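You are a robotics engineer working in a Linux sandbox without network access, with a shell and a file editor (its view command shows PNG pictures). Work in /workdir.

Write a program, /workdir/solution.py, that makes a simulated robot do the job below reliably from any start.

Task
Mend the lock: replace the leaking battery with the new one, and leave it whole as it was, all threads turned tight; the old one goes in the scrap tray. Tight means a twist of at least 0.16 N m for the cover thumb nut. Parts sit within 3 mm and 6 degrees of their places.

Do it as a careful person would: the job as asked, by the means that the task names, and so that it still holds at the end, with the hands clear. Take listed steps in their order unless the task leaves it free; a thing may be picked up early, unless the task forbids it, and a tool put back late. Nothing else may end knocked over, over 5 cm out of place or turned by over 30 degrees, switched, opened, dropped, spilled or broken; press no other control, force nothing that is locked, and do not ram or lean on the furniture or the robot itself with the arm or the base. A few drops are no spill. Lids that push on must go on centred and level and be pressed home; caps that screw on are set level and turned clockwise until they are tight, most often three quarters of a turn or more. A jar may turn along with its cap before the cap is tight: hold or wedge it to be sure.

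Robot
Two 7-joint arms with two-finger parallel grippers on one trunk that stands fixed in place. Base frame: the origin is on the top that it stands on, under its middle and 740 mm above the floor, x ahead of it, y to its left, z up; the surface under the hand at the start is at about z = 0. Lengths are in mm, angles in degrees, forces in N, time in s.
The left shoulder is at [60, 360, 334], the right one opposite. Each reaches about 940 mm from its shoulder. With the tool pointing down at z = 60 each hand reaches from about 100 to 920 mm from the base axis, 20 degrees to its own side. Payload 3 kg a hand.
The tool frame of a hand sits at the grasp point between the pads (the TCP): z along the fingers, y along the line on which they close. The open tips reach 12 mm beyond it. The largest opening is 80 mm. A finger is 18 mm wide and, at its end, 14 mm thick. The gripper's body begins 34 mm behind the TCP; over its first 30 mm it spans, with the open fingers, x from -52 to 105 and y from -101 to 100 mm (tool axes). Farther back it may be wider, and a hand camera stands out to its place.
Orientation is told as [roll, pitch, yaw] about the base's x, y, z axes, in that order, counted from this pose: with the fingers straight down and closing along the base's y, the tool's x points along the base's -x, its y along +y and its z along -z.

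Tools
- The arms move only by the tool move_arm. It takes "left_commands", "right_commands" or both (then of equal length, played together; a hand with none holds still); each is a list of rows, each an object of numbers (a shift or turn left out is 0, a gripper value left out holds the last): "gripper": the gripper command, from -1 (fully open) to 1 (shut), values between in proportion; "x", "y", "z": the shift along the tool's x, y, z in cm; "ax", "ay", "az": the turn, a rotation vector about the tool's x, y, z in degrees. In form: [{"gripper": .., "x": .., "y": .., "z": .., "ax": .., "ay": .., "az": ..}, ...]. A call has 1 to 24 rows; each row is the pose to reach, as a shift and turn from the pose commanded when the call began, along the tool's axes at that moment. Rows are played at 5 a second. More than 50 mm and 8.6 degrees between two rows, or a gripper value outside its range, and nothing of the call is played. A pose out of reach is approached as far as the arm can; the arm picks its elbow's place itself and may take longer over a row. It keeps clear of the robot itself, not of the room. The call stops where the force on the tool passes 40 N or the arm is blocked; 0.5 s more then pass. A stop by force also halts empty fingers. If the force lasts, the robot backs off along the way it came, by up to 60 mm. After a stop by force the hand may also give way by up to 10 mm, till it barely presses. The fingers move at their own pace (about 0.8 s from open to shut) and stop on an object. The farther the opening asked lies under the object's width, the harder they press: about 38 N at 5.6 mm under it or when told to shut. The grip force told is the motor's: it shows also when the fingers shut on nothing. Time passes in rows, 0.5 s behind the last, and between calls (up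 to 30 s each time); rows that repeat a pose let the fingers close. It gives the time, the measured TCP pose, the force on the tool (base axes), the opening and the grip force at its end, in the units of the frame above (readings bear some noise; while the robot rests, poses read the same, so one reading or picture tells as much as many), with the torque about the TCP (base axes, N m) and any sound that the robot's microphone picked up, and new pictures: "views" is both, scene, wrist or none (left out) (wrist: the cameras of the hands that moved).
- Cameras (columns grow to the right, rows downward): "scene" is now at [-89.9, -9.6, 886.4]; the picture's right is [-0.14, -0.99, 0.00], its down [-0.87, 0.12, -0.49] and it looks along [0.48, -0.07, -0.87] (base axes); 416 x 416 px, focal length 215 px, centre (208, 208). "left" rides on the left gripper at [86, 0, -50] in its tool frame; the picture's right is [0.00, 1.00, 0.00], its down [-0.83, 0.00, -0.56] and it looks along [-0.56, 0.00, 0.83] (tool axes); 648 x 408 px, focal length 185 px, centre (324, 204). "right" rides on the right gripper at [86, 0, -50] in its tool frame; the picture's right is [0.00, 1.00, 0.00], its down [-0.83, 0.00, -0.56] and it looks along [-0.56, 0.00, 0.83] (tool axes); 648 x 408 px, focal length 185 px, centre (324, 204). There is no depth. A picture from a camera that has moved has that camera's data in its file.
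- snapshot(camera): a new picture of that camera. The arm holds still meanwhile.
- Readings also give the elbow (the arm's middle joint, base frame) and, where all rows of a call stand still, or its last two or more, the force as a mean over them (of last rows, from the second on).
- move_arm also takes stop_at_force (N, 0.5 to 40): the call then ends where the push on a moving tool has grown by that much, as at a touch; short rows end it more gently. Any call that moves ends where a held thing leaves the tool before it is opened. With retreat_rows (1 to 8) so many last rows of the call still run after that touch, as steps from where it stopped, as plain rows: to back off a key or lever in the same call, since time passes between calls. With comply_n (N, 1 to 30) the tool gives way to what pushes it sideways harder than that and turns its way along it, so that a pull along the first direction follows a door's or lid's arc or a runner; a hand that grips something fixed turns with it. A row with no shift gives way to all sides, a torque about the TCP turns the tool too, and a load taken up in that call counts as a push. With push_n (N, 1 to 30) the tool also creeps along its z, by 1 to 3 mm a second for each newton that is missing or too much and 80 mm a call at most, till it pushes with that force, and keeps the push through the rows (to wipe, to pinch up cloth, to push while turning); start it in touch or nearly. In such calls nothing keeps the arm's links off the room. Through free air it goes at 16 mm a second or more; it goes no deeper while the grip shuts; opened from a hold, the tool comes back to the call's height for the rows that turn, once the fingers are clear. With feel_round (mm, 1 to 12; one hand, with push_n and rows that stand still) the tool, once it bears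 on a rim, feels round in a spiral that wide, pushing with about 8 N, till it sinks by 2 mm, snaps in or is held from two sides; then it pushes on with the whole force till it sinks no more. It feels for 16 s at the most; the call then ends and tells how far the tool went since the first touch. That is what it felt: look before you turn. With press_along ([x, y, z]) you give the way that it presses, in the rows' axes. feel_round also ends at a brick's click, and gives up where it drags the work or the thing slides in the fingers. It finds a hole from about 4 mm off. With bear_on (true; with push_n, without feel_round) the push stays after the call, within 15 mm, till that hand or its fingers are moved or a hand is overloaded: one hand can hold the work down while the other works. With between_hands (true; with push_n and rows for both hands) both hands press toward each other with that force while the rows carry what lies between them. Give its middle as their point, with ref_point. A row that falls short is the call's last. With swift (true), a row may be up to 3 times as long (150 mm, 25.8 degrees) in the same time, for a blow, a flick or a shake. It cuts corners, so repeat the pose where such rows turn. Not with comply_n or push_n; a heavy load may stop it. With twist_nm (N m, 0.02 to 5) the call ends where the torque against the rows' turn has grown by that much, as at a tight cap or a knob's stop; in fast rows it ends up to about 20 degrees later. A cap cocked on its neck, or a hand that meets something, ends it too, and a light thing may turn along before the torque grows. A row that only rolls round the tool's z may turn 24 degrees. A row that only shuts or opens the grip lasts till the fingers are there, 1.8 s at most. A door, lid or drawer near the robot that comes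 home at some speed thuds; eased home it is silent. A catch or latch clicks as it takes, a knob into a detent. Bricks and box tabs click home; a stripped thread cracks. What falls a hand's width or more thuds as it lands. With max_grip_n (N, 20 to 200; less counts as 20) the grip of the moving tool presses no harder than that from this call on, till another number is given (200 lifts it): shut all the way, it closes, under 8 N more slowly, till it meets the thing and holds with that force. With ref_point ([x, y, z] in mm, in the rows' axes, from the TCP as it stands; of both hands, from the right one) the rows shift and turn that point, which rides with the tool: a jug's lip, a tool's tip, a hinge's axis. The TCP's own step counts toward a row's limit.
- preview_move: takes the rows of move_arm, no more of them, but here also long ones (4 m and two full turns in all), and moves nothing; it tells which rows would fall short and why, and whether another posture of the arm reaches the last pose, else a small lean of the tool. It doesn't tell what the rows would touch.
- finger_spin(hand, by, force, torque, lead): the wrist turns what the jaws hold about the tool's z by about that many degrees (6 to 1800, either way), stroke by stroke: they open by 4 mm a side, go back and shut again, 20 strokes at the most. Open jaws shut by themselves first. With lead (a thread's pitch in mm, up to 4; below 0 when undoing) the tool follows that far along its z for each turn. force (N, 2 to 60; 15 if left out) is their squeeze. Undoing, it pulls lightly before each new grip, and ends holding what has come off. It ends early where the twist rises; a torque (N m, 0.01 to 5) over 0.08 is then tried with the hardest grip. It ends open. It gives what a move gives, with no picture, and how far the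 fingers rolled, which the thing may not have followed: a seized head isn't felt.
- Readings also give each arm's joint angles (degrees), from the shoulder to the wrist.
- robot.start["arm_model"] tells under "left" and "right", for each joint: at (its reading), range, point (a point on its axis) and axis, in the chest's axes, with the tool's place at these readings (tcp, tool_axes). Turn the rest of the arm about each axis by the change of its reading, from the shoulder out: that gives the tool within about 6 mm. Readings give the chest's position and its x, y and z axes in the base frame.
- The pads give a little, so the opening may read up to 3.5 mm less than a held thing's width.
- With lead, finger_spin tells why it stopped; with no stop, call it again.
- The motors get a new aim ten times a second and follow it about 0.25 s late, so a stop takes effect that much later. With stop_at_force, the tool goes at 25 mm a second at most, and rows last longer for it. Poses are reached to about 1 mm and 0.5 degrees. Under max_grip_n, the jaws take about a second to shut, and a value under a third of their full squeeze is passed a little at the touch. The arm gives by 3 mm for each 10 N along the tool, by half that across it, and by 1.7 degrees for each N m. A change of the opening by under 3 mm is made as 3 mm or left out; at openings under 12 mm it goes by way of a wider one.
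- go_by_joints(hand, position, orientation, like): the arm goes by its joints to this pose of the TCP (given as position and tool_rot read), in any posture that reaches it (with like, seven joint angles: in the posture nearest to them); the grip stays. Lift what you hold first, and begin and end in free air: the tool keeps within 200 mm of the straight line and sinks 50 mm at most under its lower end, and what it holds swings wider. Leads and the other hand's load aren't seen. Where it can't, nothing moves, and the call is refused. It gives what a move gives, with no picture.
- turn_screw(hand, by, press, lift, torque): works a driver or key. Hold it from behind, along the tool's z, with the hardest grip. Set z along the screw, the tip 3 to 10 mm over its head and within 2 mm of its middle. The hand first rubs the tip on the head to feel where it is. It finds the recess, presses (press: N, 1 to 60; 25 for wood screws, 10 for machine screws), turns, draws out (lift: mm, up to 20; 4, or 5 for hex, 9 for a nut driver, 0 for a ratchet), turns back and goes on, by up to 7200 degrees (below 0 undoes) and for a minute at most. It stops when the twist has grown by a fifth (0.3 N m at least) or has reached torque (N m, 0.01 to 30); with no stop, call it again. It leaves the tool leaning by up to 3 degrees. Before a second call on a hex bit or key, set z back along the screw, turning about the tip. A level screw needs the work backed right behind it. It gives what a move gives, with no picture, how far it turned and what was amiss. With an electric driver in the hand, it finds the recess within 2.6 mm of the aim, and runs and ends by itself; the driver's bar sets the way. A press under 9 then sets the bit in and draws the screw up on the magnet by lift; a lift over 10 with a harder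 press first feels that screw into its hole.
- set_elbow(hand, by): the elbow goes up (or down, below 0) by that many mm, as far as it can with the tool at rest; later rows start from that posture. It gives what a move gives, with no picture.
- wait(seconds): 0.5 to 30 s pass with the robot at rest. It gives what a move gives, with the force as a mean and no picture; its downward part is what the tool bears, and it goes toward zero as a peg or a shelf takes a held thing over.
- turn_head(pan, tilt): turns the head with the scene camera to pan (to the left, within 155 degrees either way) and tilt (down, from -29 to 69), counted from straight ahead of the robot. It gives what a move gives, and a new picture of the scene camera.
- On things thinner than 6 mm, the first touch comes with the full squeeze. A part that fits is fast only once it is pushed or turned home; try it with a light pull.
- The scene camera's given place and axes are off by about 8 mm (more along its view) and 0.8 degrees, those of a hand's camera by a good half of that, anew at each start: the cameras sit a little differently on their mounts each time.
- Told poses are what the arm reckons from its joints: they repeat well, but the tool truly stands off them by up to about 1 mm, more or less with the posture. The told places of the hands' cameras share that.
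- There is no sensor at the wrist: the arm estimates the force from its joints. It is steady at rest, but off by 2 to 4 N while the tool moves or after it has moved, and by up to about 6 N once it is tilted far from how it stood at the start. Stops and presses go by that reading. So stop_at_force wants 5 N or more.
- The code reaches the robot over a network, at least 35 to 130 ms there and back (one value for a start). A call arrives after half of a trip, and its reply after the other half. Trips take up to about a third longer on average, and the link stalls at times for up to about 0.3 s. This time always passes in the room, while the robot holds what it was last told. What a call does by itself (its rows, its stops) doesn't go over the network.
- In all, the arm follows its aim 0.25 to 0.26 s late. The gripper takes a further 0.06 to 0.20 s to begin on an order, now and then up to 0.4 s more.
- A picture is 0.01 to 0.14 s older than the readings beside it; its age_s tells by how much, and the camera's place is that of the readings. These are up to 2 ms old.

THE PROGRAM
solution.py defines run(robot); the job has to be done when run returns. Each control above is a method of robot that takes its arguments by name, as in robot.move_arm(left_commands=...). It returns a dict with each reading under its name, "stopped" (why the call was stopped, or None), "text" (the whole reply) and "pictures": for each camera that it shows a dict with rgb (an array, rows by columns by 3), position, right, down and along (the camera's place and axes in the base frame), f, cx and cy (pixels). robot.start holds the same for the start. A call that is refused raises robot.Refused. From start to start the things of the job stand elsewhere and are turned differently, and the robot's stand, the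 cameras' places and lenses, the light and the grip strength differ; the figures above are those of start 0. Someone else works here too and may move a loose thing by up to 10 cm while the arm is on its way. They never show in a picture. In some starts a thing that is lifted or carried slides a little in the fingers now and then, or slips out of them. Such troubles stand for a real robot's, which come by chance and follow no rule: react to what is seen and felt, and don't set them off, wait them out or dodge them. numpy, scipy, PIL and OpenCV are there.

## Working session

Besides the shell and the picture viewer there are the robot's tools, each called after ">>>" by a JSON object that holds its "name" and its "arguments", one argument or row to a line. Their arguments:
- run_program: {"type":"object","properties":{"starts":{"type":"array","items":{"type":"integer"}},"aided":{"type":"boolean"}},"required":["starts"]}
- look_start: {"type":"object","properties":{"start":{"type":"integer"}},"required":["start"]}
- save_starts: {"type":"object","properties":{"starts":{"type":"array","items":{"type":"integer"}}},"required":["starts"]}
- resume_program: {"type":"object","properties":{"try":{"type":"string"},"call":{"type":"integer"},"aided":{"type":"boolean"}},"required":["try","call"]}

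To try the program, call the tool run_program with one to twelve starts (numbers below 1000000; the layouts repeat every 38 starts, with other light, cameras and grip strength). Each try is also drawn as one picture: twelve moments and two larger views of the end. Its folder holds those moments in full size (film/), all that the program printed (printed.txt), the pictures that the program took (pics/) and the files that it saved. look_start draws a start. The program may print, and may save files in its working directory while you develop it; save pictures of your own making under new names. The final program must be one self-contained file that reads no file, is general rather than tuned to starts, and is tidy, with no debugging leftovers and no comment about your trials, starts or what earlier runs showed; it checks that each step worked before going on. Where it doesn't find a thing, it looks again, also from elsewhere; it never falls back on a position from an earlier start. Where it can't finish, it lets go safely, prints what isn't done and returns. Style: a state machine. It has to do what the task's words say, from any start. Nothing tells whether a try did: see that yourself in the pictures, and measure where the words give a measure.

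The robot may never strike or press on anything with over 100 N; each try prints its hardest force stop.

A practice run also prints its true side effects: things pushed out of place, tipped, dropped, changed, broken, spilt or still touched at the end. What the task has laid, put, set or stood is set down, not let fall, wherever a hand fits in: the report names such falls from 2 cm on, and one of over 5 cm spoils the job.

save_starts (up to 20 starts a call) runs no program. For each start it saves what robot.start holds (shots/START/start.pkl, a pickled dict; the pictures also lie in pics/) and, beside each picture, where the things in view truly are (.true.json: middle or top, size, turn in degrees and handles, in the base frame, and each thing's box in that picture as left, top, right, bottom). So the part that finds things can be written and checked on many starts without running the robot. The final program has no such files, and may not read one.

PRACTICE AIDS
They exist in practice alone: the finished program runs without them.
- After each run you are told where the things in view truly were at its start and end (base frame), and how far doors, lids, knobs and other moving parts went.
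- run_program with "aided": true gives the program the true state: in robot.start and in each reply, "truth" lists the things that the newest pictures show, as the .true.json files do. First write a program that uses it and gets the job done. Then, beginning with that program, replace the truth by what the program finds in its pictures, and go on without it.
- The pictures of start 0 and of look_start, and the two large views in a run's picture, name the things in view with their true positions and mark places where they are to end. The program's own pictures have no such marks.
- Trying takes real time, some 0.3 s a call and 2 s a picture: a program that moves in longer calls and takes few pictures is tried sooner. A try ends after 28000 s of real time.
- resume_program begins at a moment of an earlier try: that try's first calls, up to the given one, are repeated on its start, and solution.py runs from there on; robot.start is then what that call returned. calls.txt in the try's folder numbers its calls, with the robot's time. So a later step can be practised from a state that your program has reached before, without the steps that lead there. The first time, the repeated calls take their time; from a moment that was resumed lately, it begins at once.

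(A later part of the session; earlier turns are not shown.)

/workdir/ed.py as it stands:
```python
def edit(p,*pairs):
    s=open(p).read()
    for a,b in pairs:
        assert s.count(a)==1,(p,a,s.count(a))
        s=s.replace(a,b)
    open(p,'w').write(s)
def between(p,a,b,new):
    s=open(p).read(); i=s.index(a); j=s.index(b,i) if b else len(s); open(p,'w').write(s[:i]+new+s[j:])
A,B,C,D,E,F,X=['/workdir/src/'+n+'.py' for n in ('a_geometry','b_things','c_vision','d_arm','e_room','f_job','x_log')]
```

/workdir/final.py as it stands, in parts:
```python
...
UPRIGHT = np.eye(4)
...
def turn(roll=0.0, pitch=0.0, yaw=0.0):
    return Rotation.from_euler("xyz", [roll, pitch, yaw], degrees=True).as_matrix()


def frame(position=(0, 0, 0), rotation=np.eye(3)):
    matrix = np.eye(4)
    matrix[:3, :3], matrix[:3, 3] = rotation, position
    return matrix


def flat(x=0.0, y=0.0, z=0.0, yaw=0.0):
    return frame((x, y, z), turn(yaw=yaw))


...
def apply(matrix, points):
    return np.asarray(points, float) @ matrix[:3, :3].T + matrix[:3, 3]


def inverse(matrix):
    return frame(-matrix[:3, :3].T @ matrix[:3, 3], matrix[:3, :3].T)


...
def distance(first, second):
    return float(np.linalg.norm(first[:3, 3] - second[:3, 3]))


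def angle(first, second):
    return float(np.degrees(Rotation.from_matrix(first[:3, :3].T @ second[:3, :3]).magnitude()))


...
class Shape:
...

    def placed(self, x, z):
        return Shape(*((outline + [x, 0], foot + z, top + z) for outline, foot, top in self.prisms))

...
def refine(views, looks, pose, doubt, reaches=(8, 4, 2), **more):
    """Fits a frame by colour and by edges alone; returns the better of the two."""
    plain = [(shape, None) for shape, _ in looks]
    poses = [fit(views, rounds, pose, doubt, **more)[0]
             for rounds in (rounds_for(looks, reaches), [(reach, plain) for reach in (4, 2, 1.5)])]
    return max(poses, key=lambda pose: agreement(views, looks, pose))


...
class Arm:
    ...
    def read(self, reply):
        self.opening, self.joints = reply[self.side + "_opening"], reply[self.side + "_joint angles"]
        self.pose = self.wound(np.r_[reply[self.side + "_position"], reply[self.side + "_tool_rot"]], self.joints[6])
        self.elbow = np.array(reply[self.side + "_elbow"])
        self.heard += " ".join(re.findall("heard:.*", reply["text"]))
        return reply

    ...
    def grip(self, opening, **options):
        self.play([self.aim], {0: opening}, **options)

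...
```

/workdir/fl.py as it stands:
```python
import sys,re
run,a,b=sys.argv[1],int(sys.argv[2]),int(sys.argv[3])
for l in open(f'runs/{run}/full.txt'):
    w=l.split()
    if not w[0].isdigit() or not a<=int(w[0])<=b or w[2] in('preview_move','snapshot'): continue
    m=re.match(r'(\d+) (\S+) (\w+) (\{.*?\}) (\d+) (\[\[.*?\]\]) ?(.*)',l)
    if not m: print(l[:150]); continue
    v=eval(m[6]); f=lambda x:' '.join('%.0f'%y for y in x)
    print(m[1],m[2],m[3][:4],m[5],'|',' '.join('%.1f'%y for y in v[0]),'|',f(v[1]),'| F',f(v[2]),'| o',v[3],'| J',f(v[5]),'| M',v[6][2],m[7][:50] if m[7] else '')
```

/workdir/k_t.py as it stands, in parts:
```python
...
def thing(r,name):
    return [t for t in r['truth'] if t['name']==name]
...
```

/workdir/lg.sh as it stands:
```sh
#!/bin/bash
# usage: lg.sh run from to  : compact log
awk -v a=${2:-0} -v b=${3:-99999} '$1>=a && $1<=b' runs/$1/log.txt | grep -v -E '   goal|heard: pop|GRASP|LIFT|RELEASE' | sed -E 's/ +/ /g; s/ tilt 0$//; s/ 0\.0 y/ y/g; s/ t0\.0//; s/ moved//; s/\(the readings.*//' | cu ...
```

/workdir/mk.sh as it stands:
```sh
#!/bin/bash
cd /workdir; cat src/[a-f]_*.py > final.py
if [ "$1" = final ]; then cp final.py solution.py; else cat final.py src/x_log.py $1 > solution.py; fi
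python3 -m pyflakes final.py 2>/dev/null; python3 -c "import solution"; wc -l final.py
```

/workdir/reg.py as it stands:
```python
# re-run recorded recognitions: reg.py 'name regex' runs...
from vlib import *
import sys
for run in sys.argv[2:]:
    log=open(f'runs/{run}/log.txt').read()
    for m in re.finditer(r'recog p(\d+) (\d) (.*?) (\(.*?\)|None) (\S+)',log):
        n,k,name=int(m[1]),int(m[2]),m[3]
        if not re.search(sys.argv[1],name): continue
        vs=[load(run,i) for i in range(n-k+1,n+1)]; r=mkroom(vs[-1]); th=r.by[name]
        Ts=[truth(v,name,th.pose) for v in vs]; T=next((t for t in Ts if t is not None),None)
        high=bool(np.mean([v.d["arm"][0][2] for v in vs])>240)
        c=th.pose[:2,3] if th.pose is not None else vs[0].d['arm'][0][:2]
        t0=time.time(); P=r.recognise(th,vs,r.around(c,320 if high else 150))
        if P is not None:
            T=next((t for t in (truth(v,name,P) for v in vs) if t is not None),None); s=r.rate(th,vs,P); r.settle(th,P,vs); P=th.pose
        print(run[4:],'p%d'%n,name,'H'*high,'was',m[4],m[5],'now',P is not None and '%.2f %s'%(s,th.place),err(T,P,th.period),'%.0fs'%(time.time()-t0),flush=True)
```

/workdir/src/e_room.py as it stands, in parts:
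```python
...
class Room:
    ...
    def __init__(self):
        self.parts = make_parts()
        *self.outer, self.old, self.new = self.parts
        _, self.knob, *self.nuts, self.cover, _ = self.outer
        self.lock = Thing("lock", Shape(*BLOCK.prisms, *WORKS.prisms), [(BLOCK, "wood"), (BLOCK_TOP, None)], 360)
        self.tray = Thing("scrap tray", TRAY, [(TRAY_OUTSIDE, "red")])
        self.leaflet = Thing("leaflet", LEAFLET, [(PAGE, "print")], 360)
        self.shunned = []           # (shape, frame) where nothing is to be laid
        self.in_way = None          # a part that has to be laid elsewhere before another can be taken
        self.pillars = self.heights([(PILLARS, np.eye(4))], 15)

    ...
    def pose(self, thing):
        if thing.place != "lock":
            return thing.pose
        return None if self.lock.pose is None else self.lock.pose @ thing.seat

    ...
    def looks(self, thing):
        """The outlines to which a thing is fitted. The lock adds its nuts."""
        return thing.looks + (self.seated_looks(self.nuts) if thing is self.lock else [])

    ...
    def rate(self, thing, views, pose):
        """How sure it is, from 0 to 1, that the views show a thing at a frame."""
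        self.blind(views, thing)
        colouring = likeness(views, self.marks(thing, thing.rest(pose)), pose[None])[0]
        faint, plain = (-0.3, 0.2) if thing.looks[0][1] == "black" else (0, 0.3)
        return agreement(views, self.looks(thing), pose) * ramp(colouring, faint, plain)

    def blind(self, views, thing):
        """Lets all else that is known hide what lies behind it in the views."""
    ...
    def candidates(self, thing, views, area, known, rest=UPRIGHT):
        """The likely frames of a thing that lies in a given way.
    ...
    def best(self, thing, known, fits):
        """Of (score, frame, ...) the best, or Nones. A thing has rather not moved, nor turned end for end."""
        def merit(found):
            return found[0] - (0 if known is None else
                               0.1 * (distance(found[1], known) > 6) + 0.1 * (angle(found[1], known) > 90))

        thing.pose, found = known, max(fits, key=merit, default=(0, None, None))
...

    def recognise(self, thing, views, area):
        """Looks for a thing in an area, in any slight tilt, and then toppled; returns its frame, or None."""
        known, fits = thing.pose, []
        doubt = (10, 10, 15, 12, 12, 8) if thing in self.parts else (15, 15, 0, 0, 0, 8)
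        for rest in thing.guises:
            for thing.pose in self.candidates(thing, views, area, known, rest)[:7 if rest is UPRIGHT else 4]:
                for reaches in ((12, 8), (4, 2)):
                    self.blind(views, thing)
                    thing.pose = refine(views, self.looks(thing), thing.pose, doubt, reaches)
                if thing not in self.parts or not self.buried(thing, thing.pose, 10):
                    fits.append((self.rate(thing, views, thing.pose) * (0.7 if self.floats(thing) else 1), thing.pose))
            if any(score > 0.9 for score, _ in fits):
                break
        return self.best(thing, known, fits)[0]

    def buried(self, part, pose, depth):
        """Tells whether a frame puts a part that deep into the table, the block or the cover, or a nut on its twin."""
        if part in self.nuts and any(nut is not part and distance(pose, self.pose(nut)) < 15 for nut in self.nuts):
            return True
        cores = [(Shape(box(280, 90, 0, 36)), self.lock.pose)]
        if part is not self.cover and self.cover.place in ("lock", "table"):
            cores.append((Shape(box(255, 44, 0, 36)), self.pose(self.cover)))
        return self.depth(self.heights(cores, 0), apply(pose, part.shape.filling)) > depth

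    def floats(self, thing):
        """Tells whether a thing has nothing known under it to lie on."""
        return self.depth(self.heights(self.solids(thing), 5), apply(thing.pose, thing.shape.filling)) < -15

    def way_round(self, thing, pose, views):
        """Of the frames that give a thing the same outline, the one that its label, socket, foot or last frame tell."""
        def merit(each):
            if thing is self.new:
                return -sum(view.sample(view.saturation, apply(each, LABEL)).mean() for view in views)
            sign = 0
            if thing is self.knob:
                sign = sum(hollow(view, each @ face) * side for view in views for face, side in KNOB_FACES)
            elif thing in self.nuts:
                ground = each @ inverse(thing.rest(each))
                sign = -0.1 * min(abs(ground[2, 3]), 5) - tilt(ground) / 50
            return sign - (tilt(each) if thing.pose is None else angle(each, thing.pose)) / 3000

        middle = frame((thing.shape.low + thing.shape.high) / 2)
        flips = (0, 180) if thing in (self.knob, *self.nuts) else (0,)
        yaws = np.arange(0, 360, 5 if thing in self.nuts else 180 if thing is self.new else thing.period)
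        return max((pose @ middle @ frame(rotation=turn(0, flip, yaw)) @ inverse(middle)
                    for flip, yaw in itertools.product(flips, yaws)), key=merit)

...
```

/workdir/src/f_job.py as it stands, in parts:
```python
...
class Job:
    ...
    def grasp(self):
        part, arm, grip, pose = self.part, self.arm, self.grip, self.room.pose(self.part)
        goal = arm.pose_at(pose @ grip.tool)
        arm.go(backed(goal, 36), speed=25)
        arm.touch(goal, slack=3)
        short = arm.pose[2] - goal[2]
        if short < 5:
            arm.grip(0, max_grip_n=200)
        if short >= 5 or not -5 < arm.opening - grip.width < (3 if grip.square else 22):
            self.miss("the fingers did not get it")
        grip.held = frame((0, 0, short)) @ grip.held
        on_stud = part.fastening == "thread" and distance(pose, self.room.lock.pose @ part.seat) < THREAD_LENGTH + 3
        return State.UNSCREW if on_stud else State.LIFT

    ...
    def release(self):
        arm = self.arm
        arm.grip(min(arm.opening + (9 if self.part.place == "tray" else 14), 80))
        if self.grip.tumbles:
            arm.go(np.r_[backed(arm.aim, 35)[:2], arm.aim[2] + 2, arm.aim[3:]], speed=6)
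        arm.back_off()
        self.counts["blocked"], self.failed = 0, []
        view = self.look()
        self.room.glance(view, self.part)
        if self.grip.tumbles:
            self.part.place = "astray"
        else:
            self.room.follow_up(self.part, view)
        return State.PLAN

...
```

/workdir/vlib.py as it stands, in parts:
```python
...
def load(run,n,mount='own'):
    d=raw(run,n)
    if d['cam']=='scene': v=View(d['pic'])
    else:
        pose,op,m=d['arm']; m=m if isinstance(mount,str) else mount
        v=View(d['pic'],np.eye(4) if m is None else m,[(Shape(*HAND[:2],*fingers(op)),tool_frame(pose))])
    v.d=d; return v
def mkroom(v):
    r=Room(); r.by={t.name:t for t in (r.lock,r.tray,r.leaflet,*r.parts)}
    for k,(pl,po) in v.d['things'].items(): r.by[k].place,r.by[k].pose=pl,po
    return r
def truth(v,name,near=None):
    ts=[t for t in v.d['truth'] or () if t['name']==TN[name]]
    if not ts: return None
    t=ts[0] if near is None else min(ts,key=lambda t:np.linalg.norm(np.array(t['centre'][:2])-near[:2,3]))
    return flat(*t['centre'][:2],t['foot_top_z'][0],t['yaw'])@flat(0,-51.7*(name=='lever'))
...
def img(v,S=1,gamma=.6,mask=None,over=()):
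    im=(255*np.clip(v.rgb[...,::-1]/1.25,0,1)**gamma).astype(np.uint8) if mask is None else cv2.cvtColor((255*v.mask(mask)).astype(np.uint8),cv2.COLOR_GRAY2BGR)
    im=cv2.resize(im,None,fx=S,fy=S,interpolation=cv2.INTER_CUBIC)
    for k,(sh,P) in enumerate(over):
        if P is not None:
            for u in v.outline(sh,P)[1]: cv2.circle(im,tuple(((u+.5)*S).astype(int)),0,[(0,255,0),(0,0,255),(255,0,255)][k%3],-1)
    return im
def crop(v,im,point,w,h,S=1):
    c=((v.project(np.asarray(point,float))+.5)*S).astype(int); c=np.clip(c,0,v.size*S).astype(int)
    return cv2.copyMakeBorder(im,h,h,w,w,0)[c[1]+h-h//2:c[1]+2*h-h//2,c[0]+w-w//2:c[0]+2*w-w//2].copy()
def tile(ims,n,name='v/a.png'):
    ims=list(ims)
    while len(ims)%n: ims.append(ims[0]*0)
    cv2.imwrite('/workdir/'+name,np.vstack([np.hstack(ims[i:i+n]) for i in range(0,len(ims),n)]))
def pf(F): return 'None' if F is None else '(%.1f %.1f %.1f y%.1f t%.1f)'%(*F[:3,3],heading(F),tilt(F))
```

```bash
cd /workdir && python3 - <<'E'
from ed import *
edit(E,('''        if part in self.nuts and any(nut is not part and distance(pose, self.pose(nut)) < 15 for nut in self.nuts):
            return True
''','''        twins, middle = [self.pose(nut) for nut in self.nuts if part in self.nuts and nut is not part], flat(z=9)
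        if any(distance(pose @ middle, twin @ middle) < 18 for twin in twins):
            return True
'''))
E
./mk.sh; while pgrep -f 'reg.py lever' >/dev/null; do sleep 5; done; cat r1.out | cut -c1-140
```

```text
1701 final.py
start10 p25 lever H was (544.9 312.2 -1.0 y-7.0 t1.1) 0.95 now 0.95 table 0.1 0.5 0.0 y-0.0 t0 7s
start11 p80 lever  was (419.8 388.4 -0.7 y115.1 t0.1) 0.91 now 0.91 table 0.1 -1.1 0.0 y0.1 t0 7s
start8 p33 lever  was (192.9 -113.8 73.9 y-118.1 t2.3) 0.76 now 0.76 lock 1.6 -0.8 2.9 y-0.1 t2 35s
start8 p41 lever  was (192.8 -113.9 74.0 y-118.1 t2.2) 0.77 now 0.77 lock 0.9 -1.3 3.0 y-0.1 t2 32s
start62 p30 lever  was (134.6 -84.0 73.4 y-98.7 t0.5) 0.58 now 0.58 lock 1.0 0.8 -0.6 y0.3 t0 30s
start62 p37 lever  was (134.8 -83.9 73.7 y-98.6 t0.2) 0.61 now 0.61 lock 0.8 1.0 -0.3 y0.4 t0 29s
start62 p44 lever  was (135.3 -83.9 73.8 y-98.6 t0.3) 0.55 now 0.55 lock 0.7 1.5 -0.2 y0.4 t0 34s
start62 p51 lever  was (134.6 -83.6 73.4 y-98.7 t0.1) 0.59 now 0.59 lock 0.6 0.8 -0.6 y0.3 t0 19s
start62 p58 lever  was (134.6 -83.9 73.6 y-98.7 t0.4) 0.59 now 0.59 lock 0.8 0.8 -0.4 y0.3 t0 29s
start62 p65 lever  was (134.6 -84.0 73.6 y-98.7 t0.8) 0.58 now 0.58 lock 1.0 0.9 -0.4 y0.3 t1 29s
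start62 p72 lever  was (134.5 -83.9 73.3 y-98.7 t0.2) 0.61 now 0.61 lock 0.9 0.7 -0.7 y0.3 t0 26s
start62 p79 lever  was (134.5 -83.7 73.6 y-98.7 t0.2) 0.55 now 0.55 lock 0.7 0.7 -0.4 y0.3 t0 22s
start67 p45 lever  was (107.9 112.9 -1.4 y-132.6 t4.1) 0.64 now 0.64 table -0.9 103.5 0.0 y179.4 t0 27s
start67 p56 lever  was (187.2 46.5 -0.7 y47.6 t3.1) 0.83 now 0.83 table 2.8 0.1 0.0 y-0.4 t0 28s
start68 p36 lever  was (449.6 374.5 1.9 y-57.9 t15.7) 0.63 now 0.63 loose 9.6 -1.9 1.9 y0.1 t16 20s
start68 p39 lever  was (444.9 383.4 -0.3 y-57.8 t0.4) 0.95 now 0.95 table -0.5 -1.1 0.0 y0.2 t0 5s
start74 p26 lever  was (512.8 248.3 -1.2 y-47.1 t0.3) 0.86 now 0.86 table 0.0 -0.6 0.0 y-0.1 t0 22s
start74 p111 lever  was (593.2 314.2 9.0 y58.5 t89.6) 0.71 now 0.83 loose 51.8 30.0 11.9 y61.7 t90 24s
start74 p118 lever  was (588.8 309.8 8.3 y112.6 t87.3) 0.66 now 0.83 loose 51.5 30.3 11.9 y61.8 t90 22s
start74 p125 lever  was (584.0 305.6 9.1 y111.3 t87.9) 0.66 now 0.83 loose 52.8 31.1 11.9 y62.6 t90 23s
start74 p132 lever  was (508.0 227.7 10.3 y-52.5 t88.6) 0.83 now 0.83 loose 51.9 30.2 11.9 y62.1 t90 28s
start74 p143 lever  was (469.3 135.9 -1.1 y74.6 t0.6) 0.89 now 0.89 table -0.6 -0.5 0.0 y-0.4 t0 26s
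```

```bash
cd /workdir && python3 - <<'E'
from ed import *
between(E,'    def recognise(self','    def buried(self','''    def recognise(self, thing, views, area):
        """Looks for a thing in an area, in any slight tilt, and then toppled; returns its frame, or None."""
        known, fits = thing.pose, [(0, None)]
        for rest in thing.guises:
            poses = self.candidates(thing, views, area, known, rest)[:7 if rest is UPRIGHT else 4]
            fits += [self.tried(thing, views, pose) for pose in poses]
            score, pose = max(fits, key=lambda pair: pair[0])
            if score > 0.9:
                break
        if score > 0.3 and thing in self.parts and thing.period == 360:
            fits.append(self.tried(thing, views, thing.shape.spun(pose, turn(yaw=180))))
        return self.best(thing, known, fits[1:])[0]

    def tried(self, thing, views, pose):
        """Fits a thing from a rough frame; returns (score, frame)."""
        thing.pose, doubt = pose, (10, 10, 15, 12, 12, 8) if thing in self.parts else (15, 15, 0, 0, 0, 8)
        for reaches in ((12, 8), (4, 2)):
            self.blind(views, thing)
            thing.pose = refine(views, self.looks(thing), thing.pose, doubt, reaches)
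        if thing in self.parts and self.buried(thing, thing.pose, 10):
            return 0, thing.pose
        return self.rate(thing, views, thing.pose) * (0.7 if self.floats(thing) else 1), thing.pose

''')
edit(E,('''        middle = frame((thing.shape.low + thing.shape.high) / 2)
        flips''','''        flips'''),
('''        return max((pose @ middle @ frame(rotation=turn(0, flip, yaw)) @ inverse(middle)
                    for flip, yaw in itertools.product(flips, yaws)), key=merit)''',
'''        return max((thing.shape.spun(pose, turn(0, flip, yaw)) for flip in flips for yaw in yaws), key=merit)'''))
edit(A,('''    def placed(self, x, z):''','''    def spun(self, pose, rotation):
        """A frame of this shape, turned about the shape's middle."""
        middle = (self.low + self.high) / 2
        return pose @ frame(middle, rotation) @ frame(-middle)

    def placed(self, x, z):'''))
E
./mk.sh; export OMP_NUM_THREADS=1; (timeout 550 python3 reg.py lever 032_start67 035_start68 035_start74 > r1.out &) ; timeout 560 python3 reg.py 'cover|batt|turn|clamp' $(ls -d runs/035* | cut -d/ -f2) > r2.out; while pgrep -f 'reg.py lever' >/dev/null; do sleep 5; done; cat r1.out r2.out | cut -c1-140
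```

```text
1712 final.py
start67 p45 lever  was (107.9 112.9 -1.4 y-132.6 t4.1) 0.64 now 0.64 table -0.9 103.5 0.0 y179.4 t0 33s
start67 p56 lever  was (187.2 46.5 -0.7 y47.6 t3.1) 0.83 now 0.83 table 2.8 0.1 0.0 y-0.4 t0 26s
start68 p36 lever  was (449.6 374.5 1.9 y-57.9 t15.7) 0.63 now 0.73 table -3.3 102.5 0.0 y-179.8 t0 19s
start68 p39 lever  was (444.9 383.4 -0.3 y-57.8 t0.4) 0.95 now 0.95 table -0.5 -1.1 0.0 y0.2 t0 5s
start74 p26 lever  was (512.8 248.3 -1.2 y-47.1 t0.3) 0.86 now 0.86 table 0.0 -0.6 0.0 y-0.1 t0 24s
start74 p111 lever  was (593.2 314.2 9.0 y58.5 t89.6) 0.71 now 0.83 loose 51.8 30.0 11.9 y61.7 t90 23s
start74 p118 lever  was (588.8 309.8 8.3 y112.6 t87.3) 0.66 now 0.83 loose 51.5 30.3 11.9 y61.8 t90 33s
start74 p125 lever  was (584.0 305.6 9.1 y111.3 t87.9) 0.66 now 0.83 loose 52.8 31.1 11.9 y62.6 t90 33s
start74 p132 lever  was (508.0 227.7 10.3 y-52.5 t88.6) 0.83 now 0.83 loose 51.9 30.2 11.9 y62.1 t90 28s
start74 p143 lever  was (469.3 135.9 -1.1 y74.6 t0.6) 0.89 now 0.89 table -0.6 -0.5 0.0 y-0.4 t0 25s
start100 p16 new battery  was (251.0 -298.6 7.3 y-4.3 t1.9) 0.94 now 0.94 loose 0.1 -1.6 -0.7 y0.7 t2 4s
start62 p19 new battery  was (250.3 -298.4 7.2 y175.3 t0.7) 0.81 now 0.81 loose -0.6 -1.5 -0.8 y0.3 t1 6s
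start62 p66 cover  was (316.4 377.0 0.6 y-38.1 t1.0) 0.9 now 0.90 table 0.9 -0.5 0.0 y0.9 t0 10s
start68 p13 new battery H was (248.8 -413.1 6.5 y18.2 t2.1) 0.93 now 0.93 loose -1.1 -0.6 -1.5 y0.2 t2 7s
start69 p13 new battery  was (250.6 -457.0 7.7 y148.7 t1.5) 0.99 now 0.99 loose -0.7 -1.5 -0.3 y-0.3 t1 4s
start69 p37 thumb turn  was (337.9 -30.1 -0.3 y129.7 t6.1) 0.96 now 0.96 loose 2.2 -0.6 -0.3 y1.7 t6 5s
start69 p40 thumb turn  was (337.2 -28.9 -0.9 y128.4 t2.3) 0.98 now 0.98 table 0.9 -0.4 0.0 y0.4 t0 4s
start70 p13 new battery  was (314.7 -356.8 7.9 y170.9 t3.9) 0.98 now 0.98 loose 0.2 0.8 -0.1 y-0.1 t4 4s
start70 p56 clamp  was (434.8 42.9 -0.6 y-14.0 t0.8) 0.93 now 0.93 table 0.8 0.1 0.0 y0.0 t0 3s
start72 p13 new battery  was (275.2 -364.3 6.9 y0.6 t10.0) 0.89 now 0.89 loose -0.8 2.7 6.9 y-0.4 t10 4s
start74 p14 new battery  was (243.9 -501.0 6.8 y148.2 t0.5) 0.94 now 0.94 loose -2.3 -0.2 -1.2 y0.2 t1 4s
start75 p13 new battery  was (298.7 -301.4 6.3 y86.8 t2.7) 0.83 now 0.83 loose 2.6 -0.6 -1.7 y-1.2 t3 5s
start80 p13 new battery  was (266.1 -431.1 7.9 y3.5 t2.8) 0.98 now 0.98 loose -0.8 1.9 -0.1 y-0.5 t3 4s
start86 p13 new battery  was (233.7 -412.7 6.8 y6.7 t0.9) 0.91 now 0.91 loose -0.3 -0.6 -1.2 y0.7 t1 3s
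start88 p13 new battery  was (229.3 -364.7 7.7 y66.8 t1.0) 0.91 now 0.91 loose -0.5 -0.6 -0.3 y-0.2 t1 3s
start88 p49 old battery  was (234.8 -77.4 42.9 y-116.6 t3.5) 0.55 now 0.55 loose -0.5 1.8 1.9 y1.4 t3 14s
start88 p57 old battery  was (233.6 -78.1 40.5 y-117.4 t1.6) 0.64 now 0.64 lock 0.3 -0.3 -0.5 y0.6 t2 14s
start89 p13 new battery  was (302.2 -430.3 6.8 y92.5 t0.8) 0.97 now 0.97 loose -2.8 -0.7 -1.2 y-0.5 t1 4s
```

```bash
cd /workdir && cat > q21.py <<'E'
from vlib import *
ims=[]
for run,ns in (('032_start67',(43,44,45)),('035_start68',(34,35,36))):
  for n in ns:
    v=load(run,n); r=mkroom(v); P=truth(v,'lever')
    if P is None: ims.append(np.zeros((260,400,3),np.uint8)); continue
    print(n,np.round(v.camera[:3,3]),pf(P),pf(r.by['lever'].pose))
    ims.append(crop(v,img(v,3,over=[(r.by['lever'].shape,P)]),apply(P,[0,50,20]),400,260,3))
tile(ims,3)
E
python3 q21.py; W=130 ./lg.sh 032_start67 | grep -A12 'recog p45'
```

```text
43 [118.   0. 182.] (185.4 44.4 0.0 y48.0 t0.0) (133.5 40.6 -0.0 y-79.7 t0.0)
44 [238. 117. 227.] (185.4 44.4 0.0 y48.0 t0.0) (133.5 40.6 -0.0 y-79.7 t0.0)
45 [377.  83. 193.] (185.4 44.4 0.0 y48.0 t0.0) (133.5 40.6 -0.0 y-79.7 t0.0)
34 [443. 267. 186.] (446.2 383.6 0.0 y-58.0 t0.0) (667.0 430.4 0.0 y90.4 t0.0)
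35 [434. 466. 232.] (446.2 383.6 0.0 y-58.0 t0.0) (667.0 430.4 0.0 y90.4 t0.0)
36 [562. 529. 196.] (446.2 383.6 0.0 y-58.0 t0.0) (667.0 430.4 0.0 y90.4 t0.0)
 447.7 #258 recog p45 3 lever (107.9 112.9 -1.4 y-132.6 t4.1) 0.64 7.7s
 447.7 #258 settle lever table t0 ERR -0.9 103.5 y179.4
 469.3 #265 REACH old battery r
 478.5 #270 refit p46 lever 0.32 (-0.9 2.8 y2.0) ERR -0.0 100.7 y-178.6
 478.5 #270 refit p46 lock 0.89 (-1.6 -0.1 y0.5) ERR -1.0 -0.7 y0.2
 478.5 #270 refit p46 old battery 0.70 (0.7 0.0 y0.3) ERR -0.2 0.2 -0.0 y0.5
 485.8 #276 held p47 0.66 d -0.7 -0.6 a-0.7 op 29.5 ERR -0.9 0.5 0.1 y0.2
 488.4 #277 DISCARD old battery r
 495.3 #282 refit p48 scrap tray 0.82 (-0.5 0.1 y0.9) ERR -0.5 0.4 y0.1
 495.3 #282 held p48 0.67 d -5.1 0.2 a0.2 op 29.5 ERR -1.7 0.4 -0.1 y-0.4
 502.5 #286 touch z20.6
 505.1 #289 refit p49 cover 0.71 (-0.1 -1.5 y0.9) ERR -0.4 -2.1 y0.5
 505.1 #289 refit p49 scrap tray 0.92 (-0.2 0.2 y-0.2) ERR -0.3 0.2 y-0.1
```

View /workdir/v/a.png

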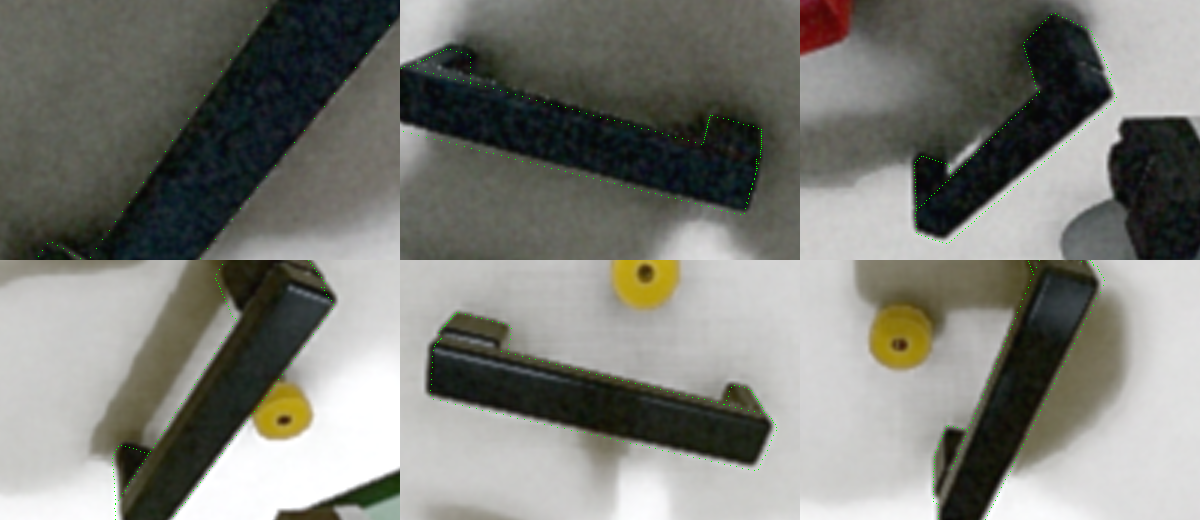

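```bash
cd /workdir && python3 - <<'E'
import glob,re,collections
d=collections.defaultdict(list)
for f in glob.glob('runs/03[0-5]*/log.txt'):
    for m in re.finditer(r'LIFT (.*) [lr]\n.*held p\d+ \S+ d .* op (\S+)',open(f).read()): d[m[1]].append(float(m[2]))
for k,v in d.items(): v.sort(); print(k,len(v),v[:3],v[-3:])
from ed import *
edit(E,('''        if score > 0.3 and thing in self.parts and thing.period == 360:
            fits.append(self.tried(thing, views, thing.shape.spun(pose, turn(yaw=180))))
''','''        for _ in range(2 if score > 0.3 and thing is self.lever else 0):
            score, pose = self.tried(thing, views, thing.shape.spun(pose, turn(yaw=180)))
            fits.append((score, pose))
'''),
('''        _, self.knob, *self.nuts''','''        self.lever, self.knob, *self.nuts'''),
('''            return found[0] - (0 if known is None else
                               0.1 * (distance(found[1], known) > 6) + 0.1 * (angle(found[1], known) > 90))
''','''            score, pose = found[:2]
            if known is None:
                return score
            return score - 0.1 * (distance(pose, known) > 6) - 0.1 * (angle(pose, known) > 90 and thing is not self.lever)
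'''))
edit(E,('''            return score - 0.1 * (distance(pose, known) > 6) - 0.1 * (angle(pose, known) > 90 and thing is not self.lever)
''','''            turned = angle(pose, known) > 90 and thing is not self.lever
            return score - 0.1 * (distance(pose, known) > 6) - 0.1 * turned
'''))
edit(F,('''not -5 < arm.opening''','''not -3.5 < arm.opening'''),
('''        if self.grip.tumbles:
            self.part.place = "astray"
''','''        doubtful = self.part.place == "table" and self.counts["troubles", self.part, self.target] > 1
        if self.grip.tumbles or doubtful:
            self.part.place = "astray"
'''))
E
./mk.sh; export OMP_NUM_THREADS=1; (timeout 550 python3 reg.py lever 032_start67 035_start68 030_start8 > r1.out &) ; timeout 560 python3 reg.py lever 035_start74 > r2.out; while pgrep -f 'reg.py lever' >/dev/null; do sleep 5; done; cat r1.out r2.out | cut -c1-140
```

```text
new battery 99 [29.2, 29.3, 29.3] [30.4, 30.4, 31.5]
lever 109 [22.6, 22.6, 22.6] [22.9, 22.9, 22.9]
thumb turn 92 [12.4, 12.4, 12.5] [12.7, 12.7, 12.8]
far nut 99 [22.3, 22.3, 22.3] [24.2, 24.2, 24.4]
near nut 98 [22.4, 22.4, 22.4] [24.3, 24.3, 24.3]
cover 95 [57.7, 57.7, 57.7] [58.1, 58.1, 58.1]
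clamp 90 [49.0, 49.0, 49.0] [49.3, 49.4, 49.4]
old battery 51 [29.2, 29.3, 29.3] [29.6, 29.7, 29.7]
1717 final.py
start67 p45 lever  was (107.9 112.9 -1.4 y-132.6 t4.1) 0.64 now 0.72 table 1.0 -0.4 0.0 y-0.7 t0 41s
start67 p56 lever  was (187.2 46.5 -0.7 y47.6 t3.1) 0.83 now 0.83 table 2.8 0.1 0.0 y-0.4 t0 37s
start68 p36 lever  was (449.6 374.5 1.9 y-57.9 t15.7) 0.63 now 0.90 table -0.2 -1.2 0.0 y0.2 t0 29s
start68 p39 lever  was (444.9 383.4 -0.3 y-57.8 t0.4) 0.95 now 0.95 table -0.5 -1.1 0.0 y0.2 t0 7s
start8 p33 lever  was (192.9 -113.8 73.9 y-118.1 t2.3) 0.76 now 0.76 lock 1.6 -0.8 2.9 y-0.1 t2 31s
start8 p41 lever  was (192.8 -113.9 74.0 y-118.1 t2.2) 0.77 now 0.77 lock 1.0 -1.3 3.0 y-0.1 t2 33s
start74 p26 lever  was (512.8 248.3 -1.2 y-47.1 t0.3) 0.86 now 0.86 table 0.0 -0.6 0.0 y-0.1 t0 34s
start74 p111 lever  was (593.2 314.2 9.0 y58.5 t89.6) 0.71 now 0.83 loose 51.8 30.0 11.9 y61.7 t90 35s
start74 p118 lever  was (588.8 309.8 8.3 y112.6 t87.3) 0.66 now 0.84 loose 51.5 30.3 11.9 y61.8 t90 32s
start74 p125 lever  was (584.0 305.6 9.1 y111.3 t87.9) 0.66 now 0.83 loose 52.8 31.1 11.9 y62.6 t90 31s
start74 p132 lever  was (508.0 227.7 10.3 y-52.5 t88.6) 0.83 now 0.83 loose 51.9 30.2 11.9 y62.1 t90 29s
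start74 p143 lever  was (469.3 135.9 -1.1 y74.6 t0.6) 0.89 now 0.89 table -0.6 -0.5 0.0 y-0.4 t0 24s
```

```bash
cd /workdir && t=$(grep 'TROUBLE' runs/035_start88/log.txt | head -1 | awk '{print $1}'); W=130 ./lg.sh 035_start88 $(python3 -c "print($t-15,$t+220)") | grep -v -E 'lock \(|settle lock|FIND lock|RECOVER' | head -40; grep -B3 -A3 'passed its limit' runs/035_start100/log.txt | cut -c1-170;  OMP_NUM_THREADS=1 timeout 560 python3 t.py | cut -c1-150 | grep -E 'FAIL|NOSPOT| n[0-9]| e[0-9]'
```

```text
 531.9 #282 refit p42 lock 0.96 (-3.0 0.6 y-0.6) ERR -0.4 0.8 y-0.2
 531.9 #282 refit p42 old battery 0.73 (0.2 -0.7 y-1.7) ERR 0.1 1.1 -0.0 y-1.9
 539.4 #288 held p43 0.71 d -1.9 -0.3 a-0.4 op 29.4 ERR -0.0 0.2 -0.2 y-0.2
 541.6 #289 DISCARD old battery r
 543.2 #292 ! move_arm stopped in row 4 (right hand): the held thing left the tool; the commanded pose is now the measured one
 543.2 #292 TROUBLE it slipped out of the fingers
 588.9 #317 FIND old battery l
 604.0 #331 recog p49 3 old battery (234.8 -77.4 42.9 y-116.6 t3.5) 0.55 16.7s
 604.0 #331 settle old battery loose t3 ERR -0.5 1.8 1.9 y1.4
 634.8 #336 REACH old battery r
 634.8 #337 grip c48 [243, -60, 60, 0, 2, 243] rest t0
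 644.4 #341 refit p50 old battery 0.77 (-0.3 0.5 -0.0 y-1.7 t0.1) ERR -0.8 2.3 1.9 y-0.3
 649.8 #345 held p51 0.35 d 3.8 1.9 a-3.7 op 29.4 ERR -0.8 -0.2 1.7 y-0.2
 649.8 #345 TROUBLE it is not between the fingers as it should be
 681.7 #365 FIND old battery l
 696.3 #376 recog p57 3 old battery (233.6 -78.1 40.5 y-117.4 t1.6) 0.64 17.5s
 696.3 #376 settle old battery lock t2 ERR 0.3 -0.3 -0.5 y0.6
 722.9 #380 REACH old battery r
 734.2 #387 refit p58 lock 0.97 (-0.7 1.2 y-0.5) ERR -0.7 1.2 y-0.3
 734.2 #387 refit p58 old battery 0.69 (-0.6 1.1 y0.2) ERR -0.9 1.1 -0.0 y-0.1
 739.9 #391 held p59 0.56 d 1.5 -2.5 a1.2 op 29.4 ERR 0.3 -0.2 -0.1 y-0.1
 741.9 #392 DISCARD old battery r
 749.6 #397 refit p60 scrap tray 0.97 (0.4 0.4 y-0.3) ERR 0.6 -0.1 y-0.2
 749.6 #397 held p60 0.78 d -2.5 8.3 a-0.3 op 29.4 ERR -1.1 -0.7 7.4 y-0.3
 755.3 #399 touch z24.4
 758.0 #402 refit p61 scrap tray 0.97 (0.1 -0.2 y0.0) ERR 0.5 0.1 y-0.2
 758.0 #402 refit p61 old battery 0.80 (-0.4 -0.3 y-0.4) ERR 1.4 0.1 -1.6 y-0.2
 564.3 #346    touch z92.0
 564.3 #346 FASTEN near nut l
 565.1 #349    range 225
 619.0 #363    ! move_arm stopped in row 1 (left hand): the force on the tool passed its limit at 40 N (the readings are from after the stop); the commanded pose is now t
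 641.2 #388 RELEASE near nut l
 643.7 #391    refit p64 lock 0.96 moved (-1.0 0.1 0.0 y-0.1 t0.0) ERR 1.4 1.6 0.0 y-0.0 tilt 0
 643.7 #391    refit p64 near nut 1.00 moved (-0.5 -0.2 0.0 y-0.0 t0.0) ERR -0.9 1.4 0.0 y5.0 tilt 0
4: bat:rl c61 t30 n2 e231, bat:rr, bat c44 relay
10: bat c82 e69
12: bat c101, cov n3, bat:rr
14: bat c31, cov n3, bat:rr
23: bat c62 t15 n3, bat:rr
31: bat:rl c62 t30 n2
35: bat c73 t15 n1 e237
```

```bash
cd /workdir && cp -r src old/src_036; python3 fl.py 035_start100 358 368 | cut -c1-140
```

```text
358 610.4 move 23 | 156.5 54.4 88.3 | -0 0 -4 | F -2 3 -2 | o 31.5 | J 26 -3 50 170 12 12 60 | M -0.09 
359 613.2 move 10 | 156.9 56.7 87.1 | -0 -0 161 | F 3 10 1 | o 22.8 | J 44 -2 30 170 6 12 -131 | M 0.08 
360 614.0 move 1 | 156.9 56.6 87.1 | -0 -0 146 | F -1 7 -2 | o 22.8 | J 45 -2 29 170 6 12 -145 | M 0.08 
361 614.8 move 1 | 156.9 56.6 87.0 | -0 -0 131 | F 1 8 -1 | o 22.8 | J 46 -2 28 170 5 12 -160 | M -0.12 
362 618.0 move 12 | 156.5 55.2 88.0 | 0 -0 -4 | F 0 4 -3 | o 31.5 | J 28 -3 47 170 10 12 61 | M -0.02 
363 619.0 move 1 | 155.6 57.1 88.0 | 0 -0 -5 | F 2 1 -2 | o 22.4 | J 29 -3 47 170 11 12 60 | M 0.01 stopped in row 1 (left hand): the force 
364 619.7 move 1 | 155.6 57.2 88.0 | 0 -0 -20 | F 1 3 -1 | o 22.4 | J 30 -3 45 170 11 12 46 | M 0.17 
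365 620.5 move 1 | 155.7 57.4 87.9 | 0 -0 -35 | F 1 2 -2 | o 22.4 | J 32 -3 43 170 10 12 30 | M -0.12 
366 621.4 move 1 | 155.7 57.5 87.9 | 0 -0 -50 | F 3 1 -1 | o 22.4 | J 34 -3 42 170 10 12 16 | M -0.07 
367 622.1 move 1 | 155.8 57.5 87.9 | 0 -0 -65 | F 0 5 1 | o 22.4 | J 35 -3 40 170 9 12 1 | M 0.06 
368 622.9 move 1 | 155.9 57.6 87.8 | 0 -0 -80 | F 2 4 -1 | o 22.4 | J 37 -3 38 170 9 12 -13 | M 0.15 
```

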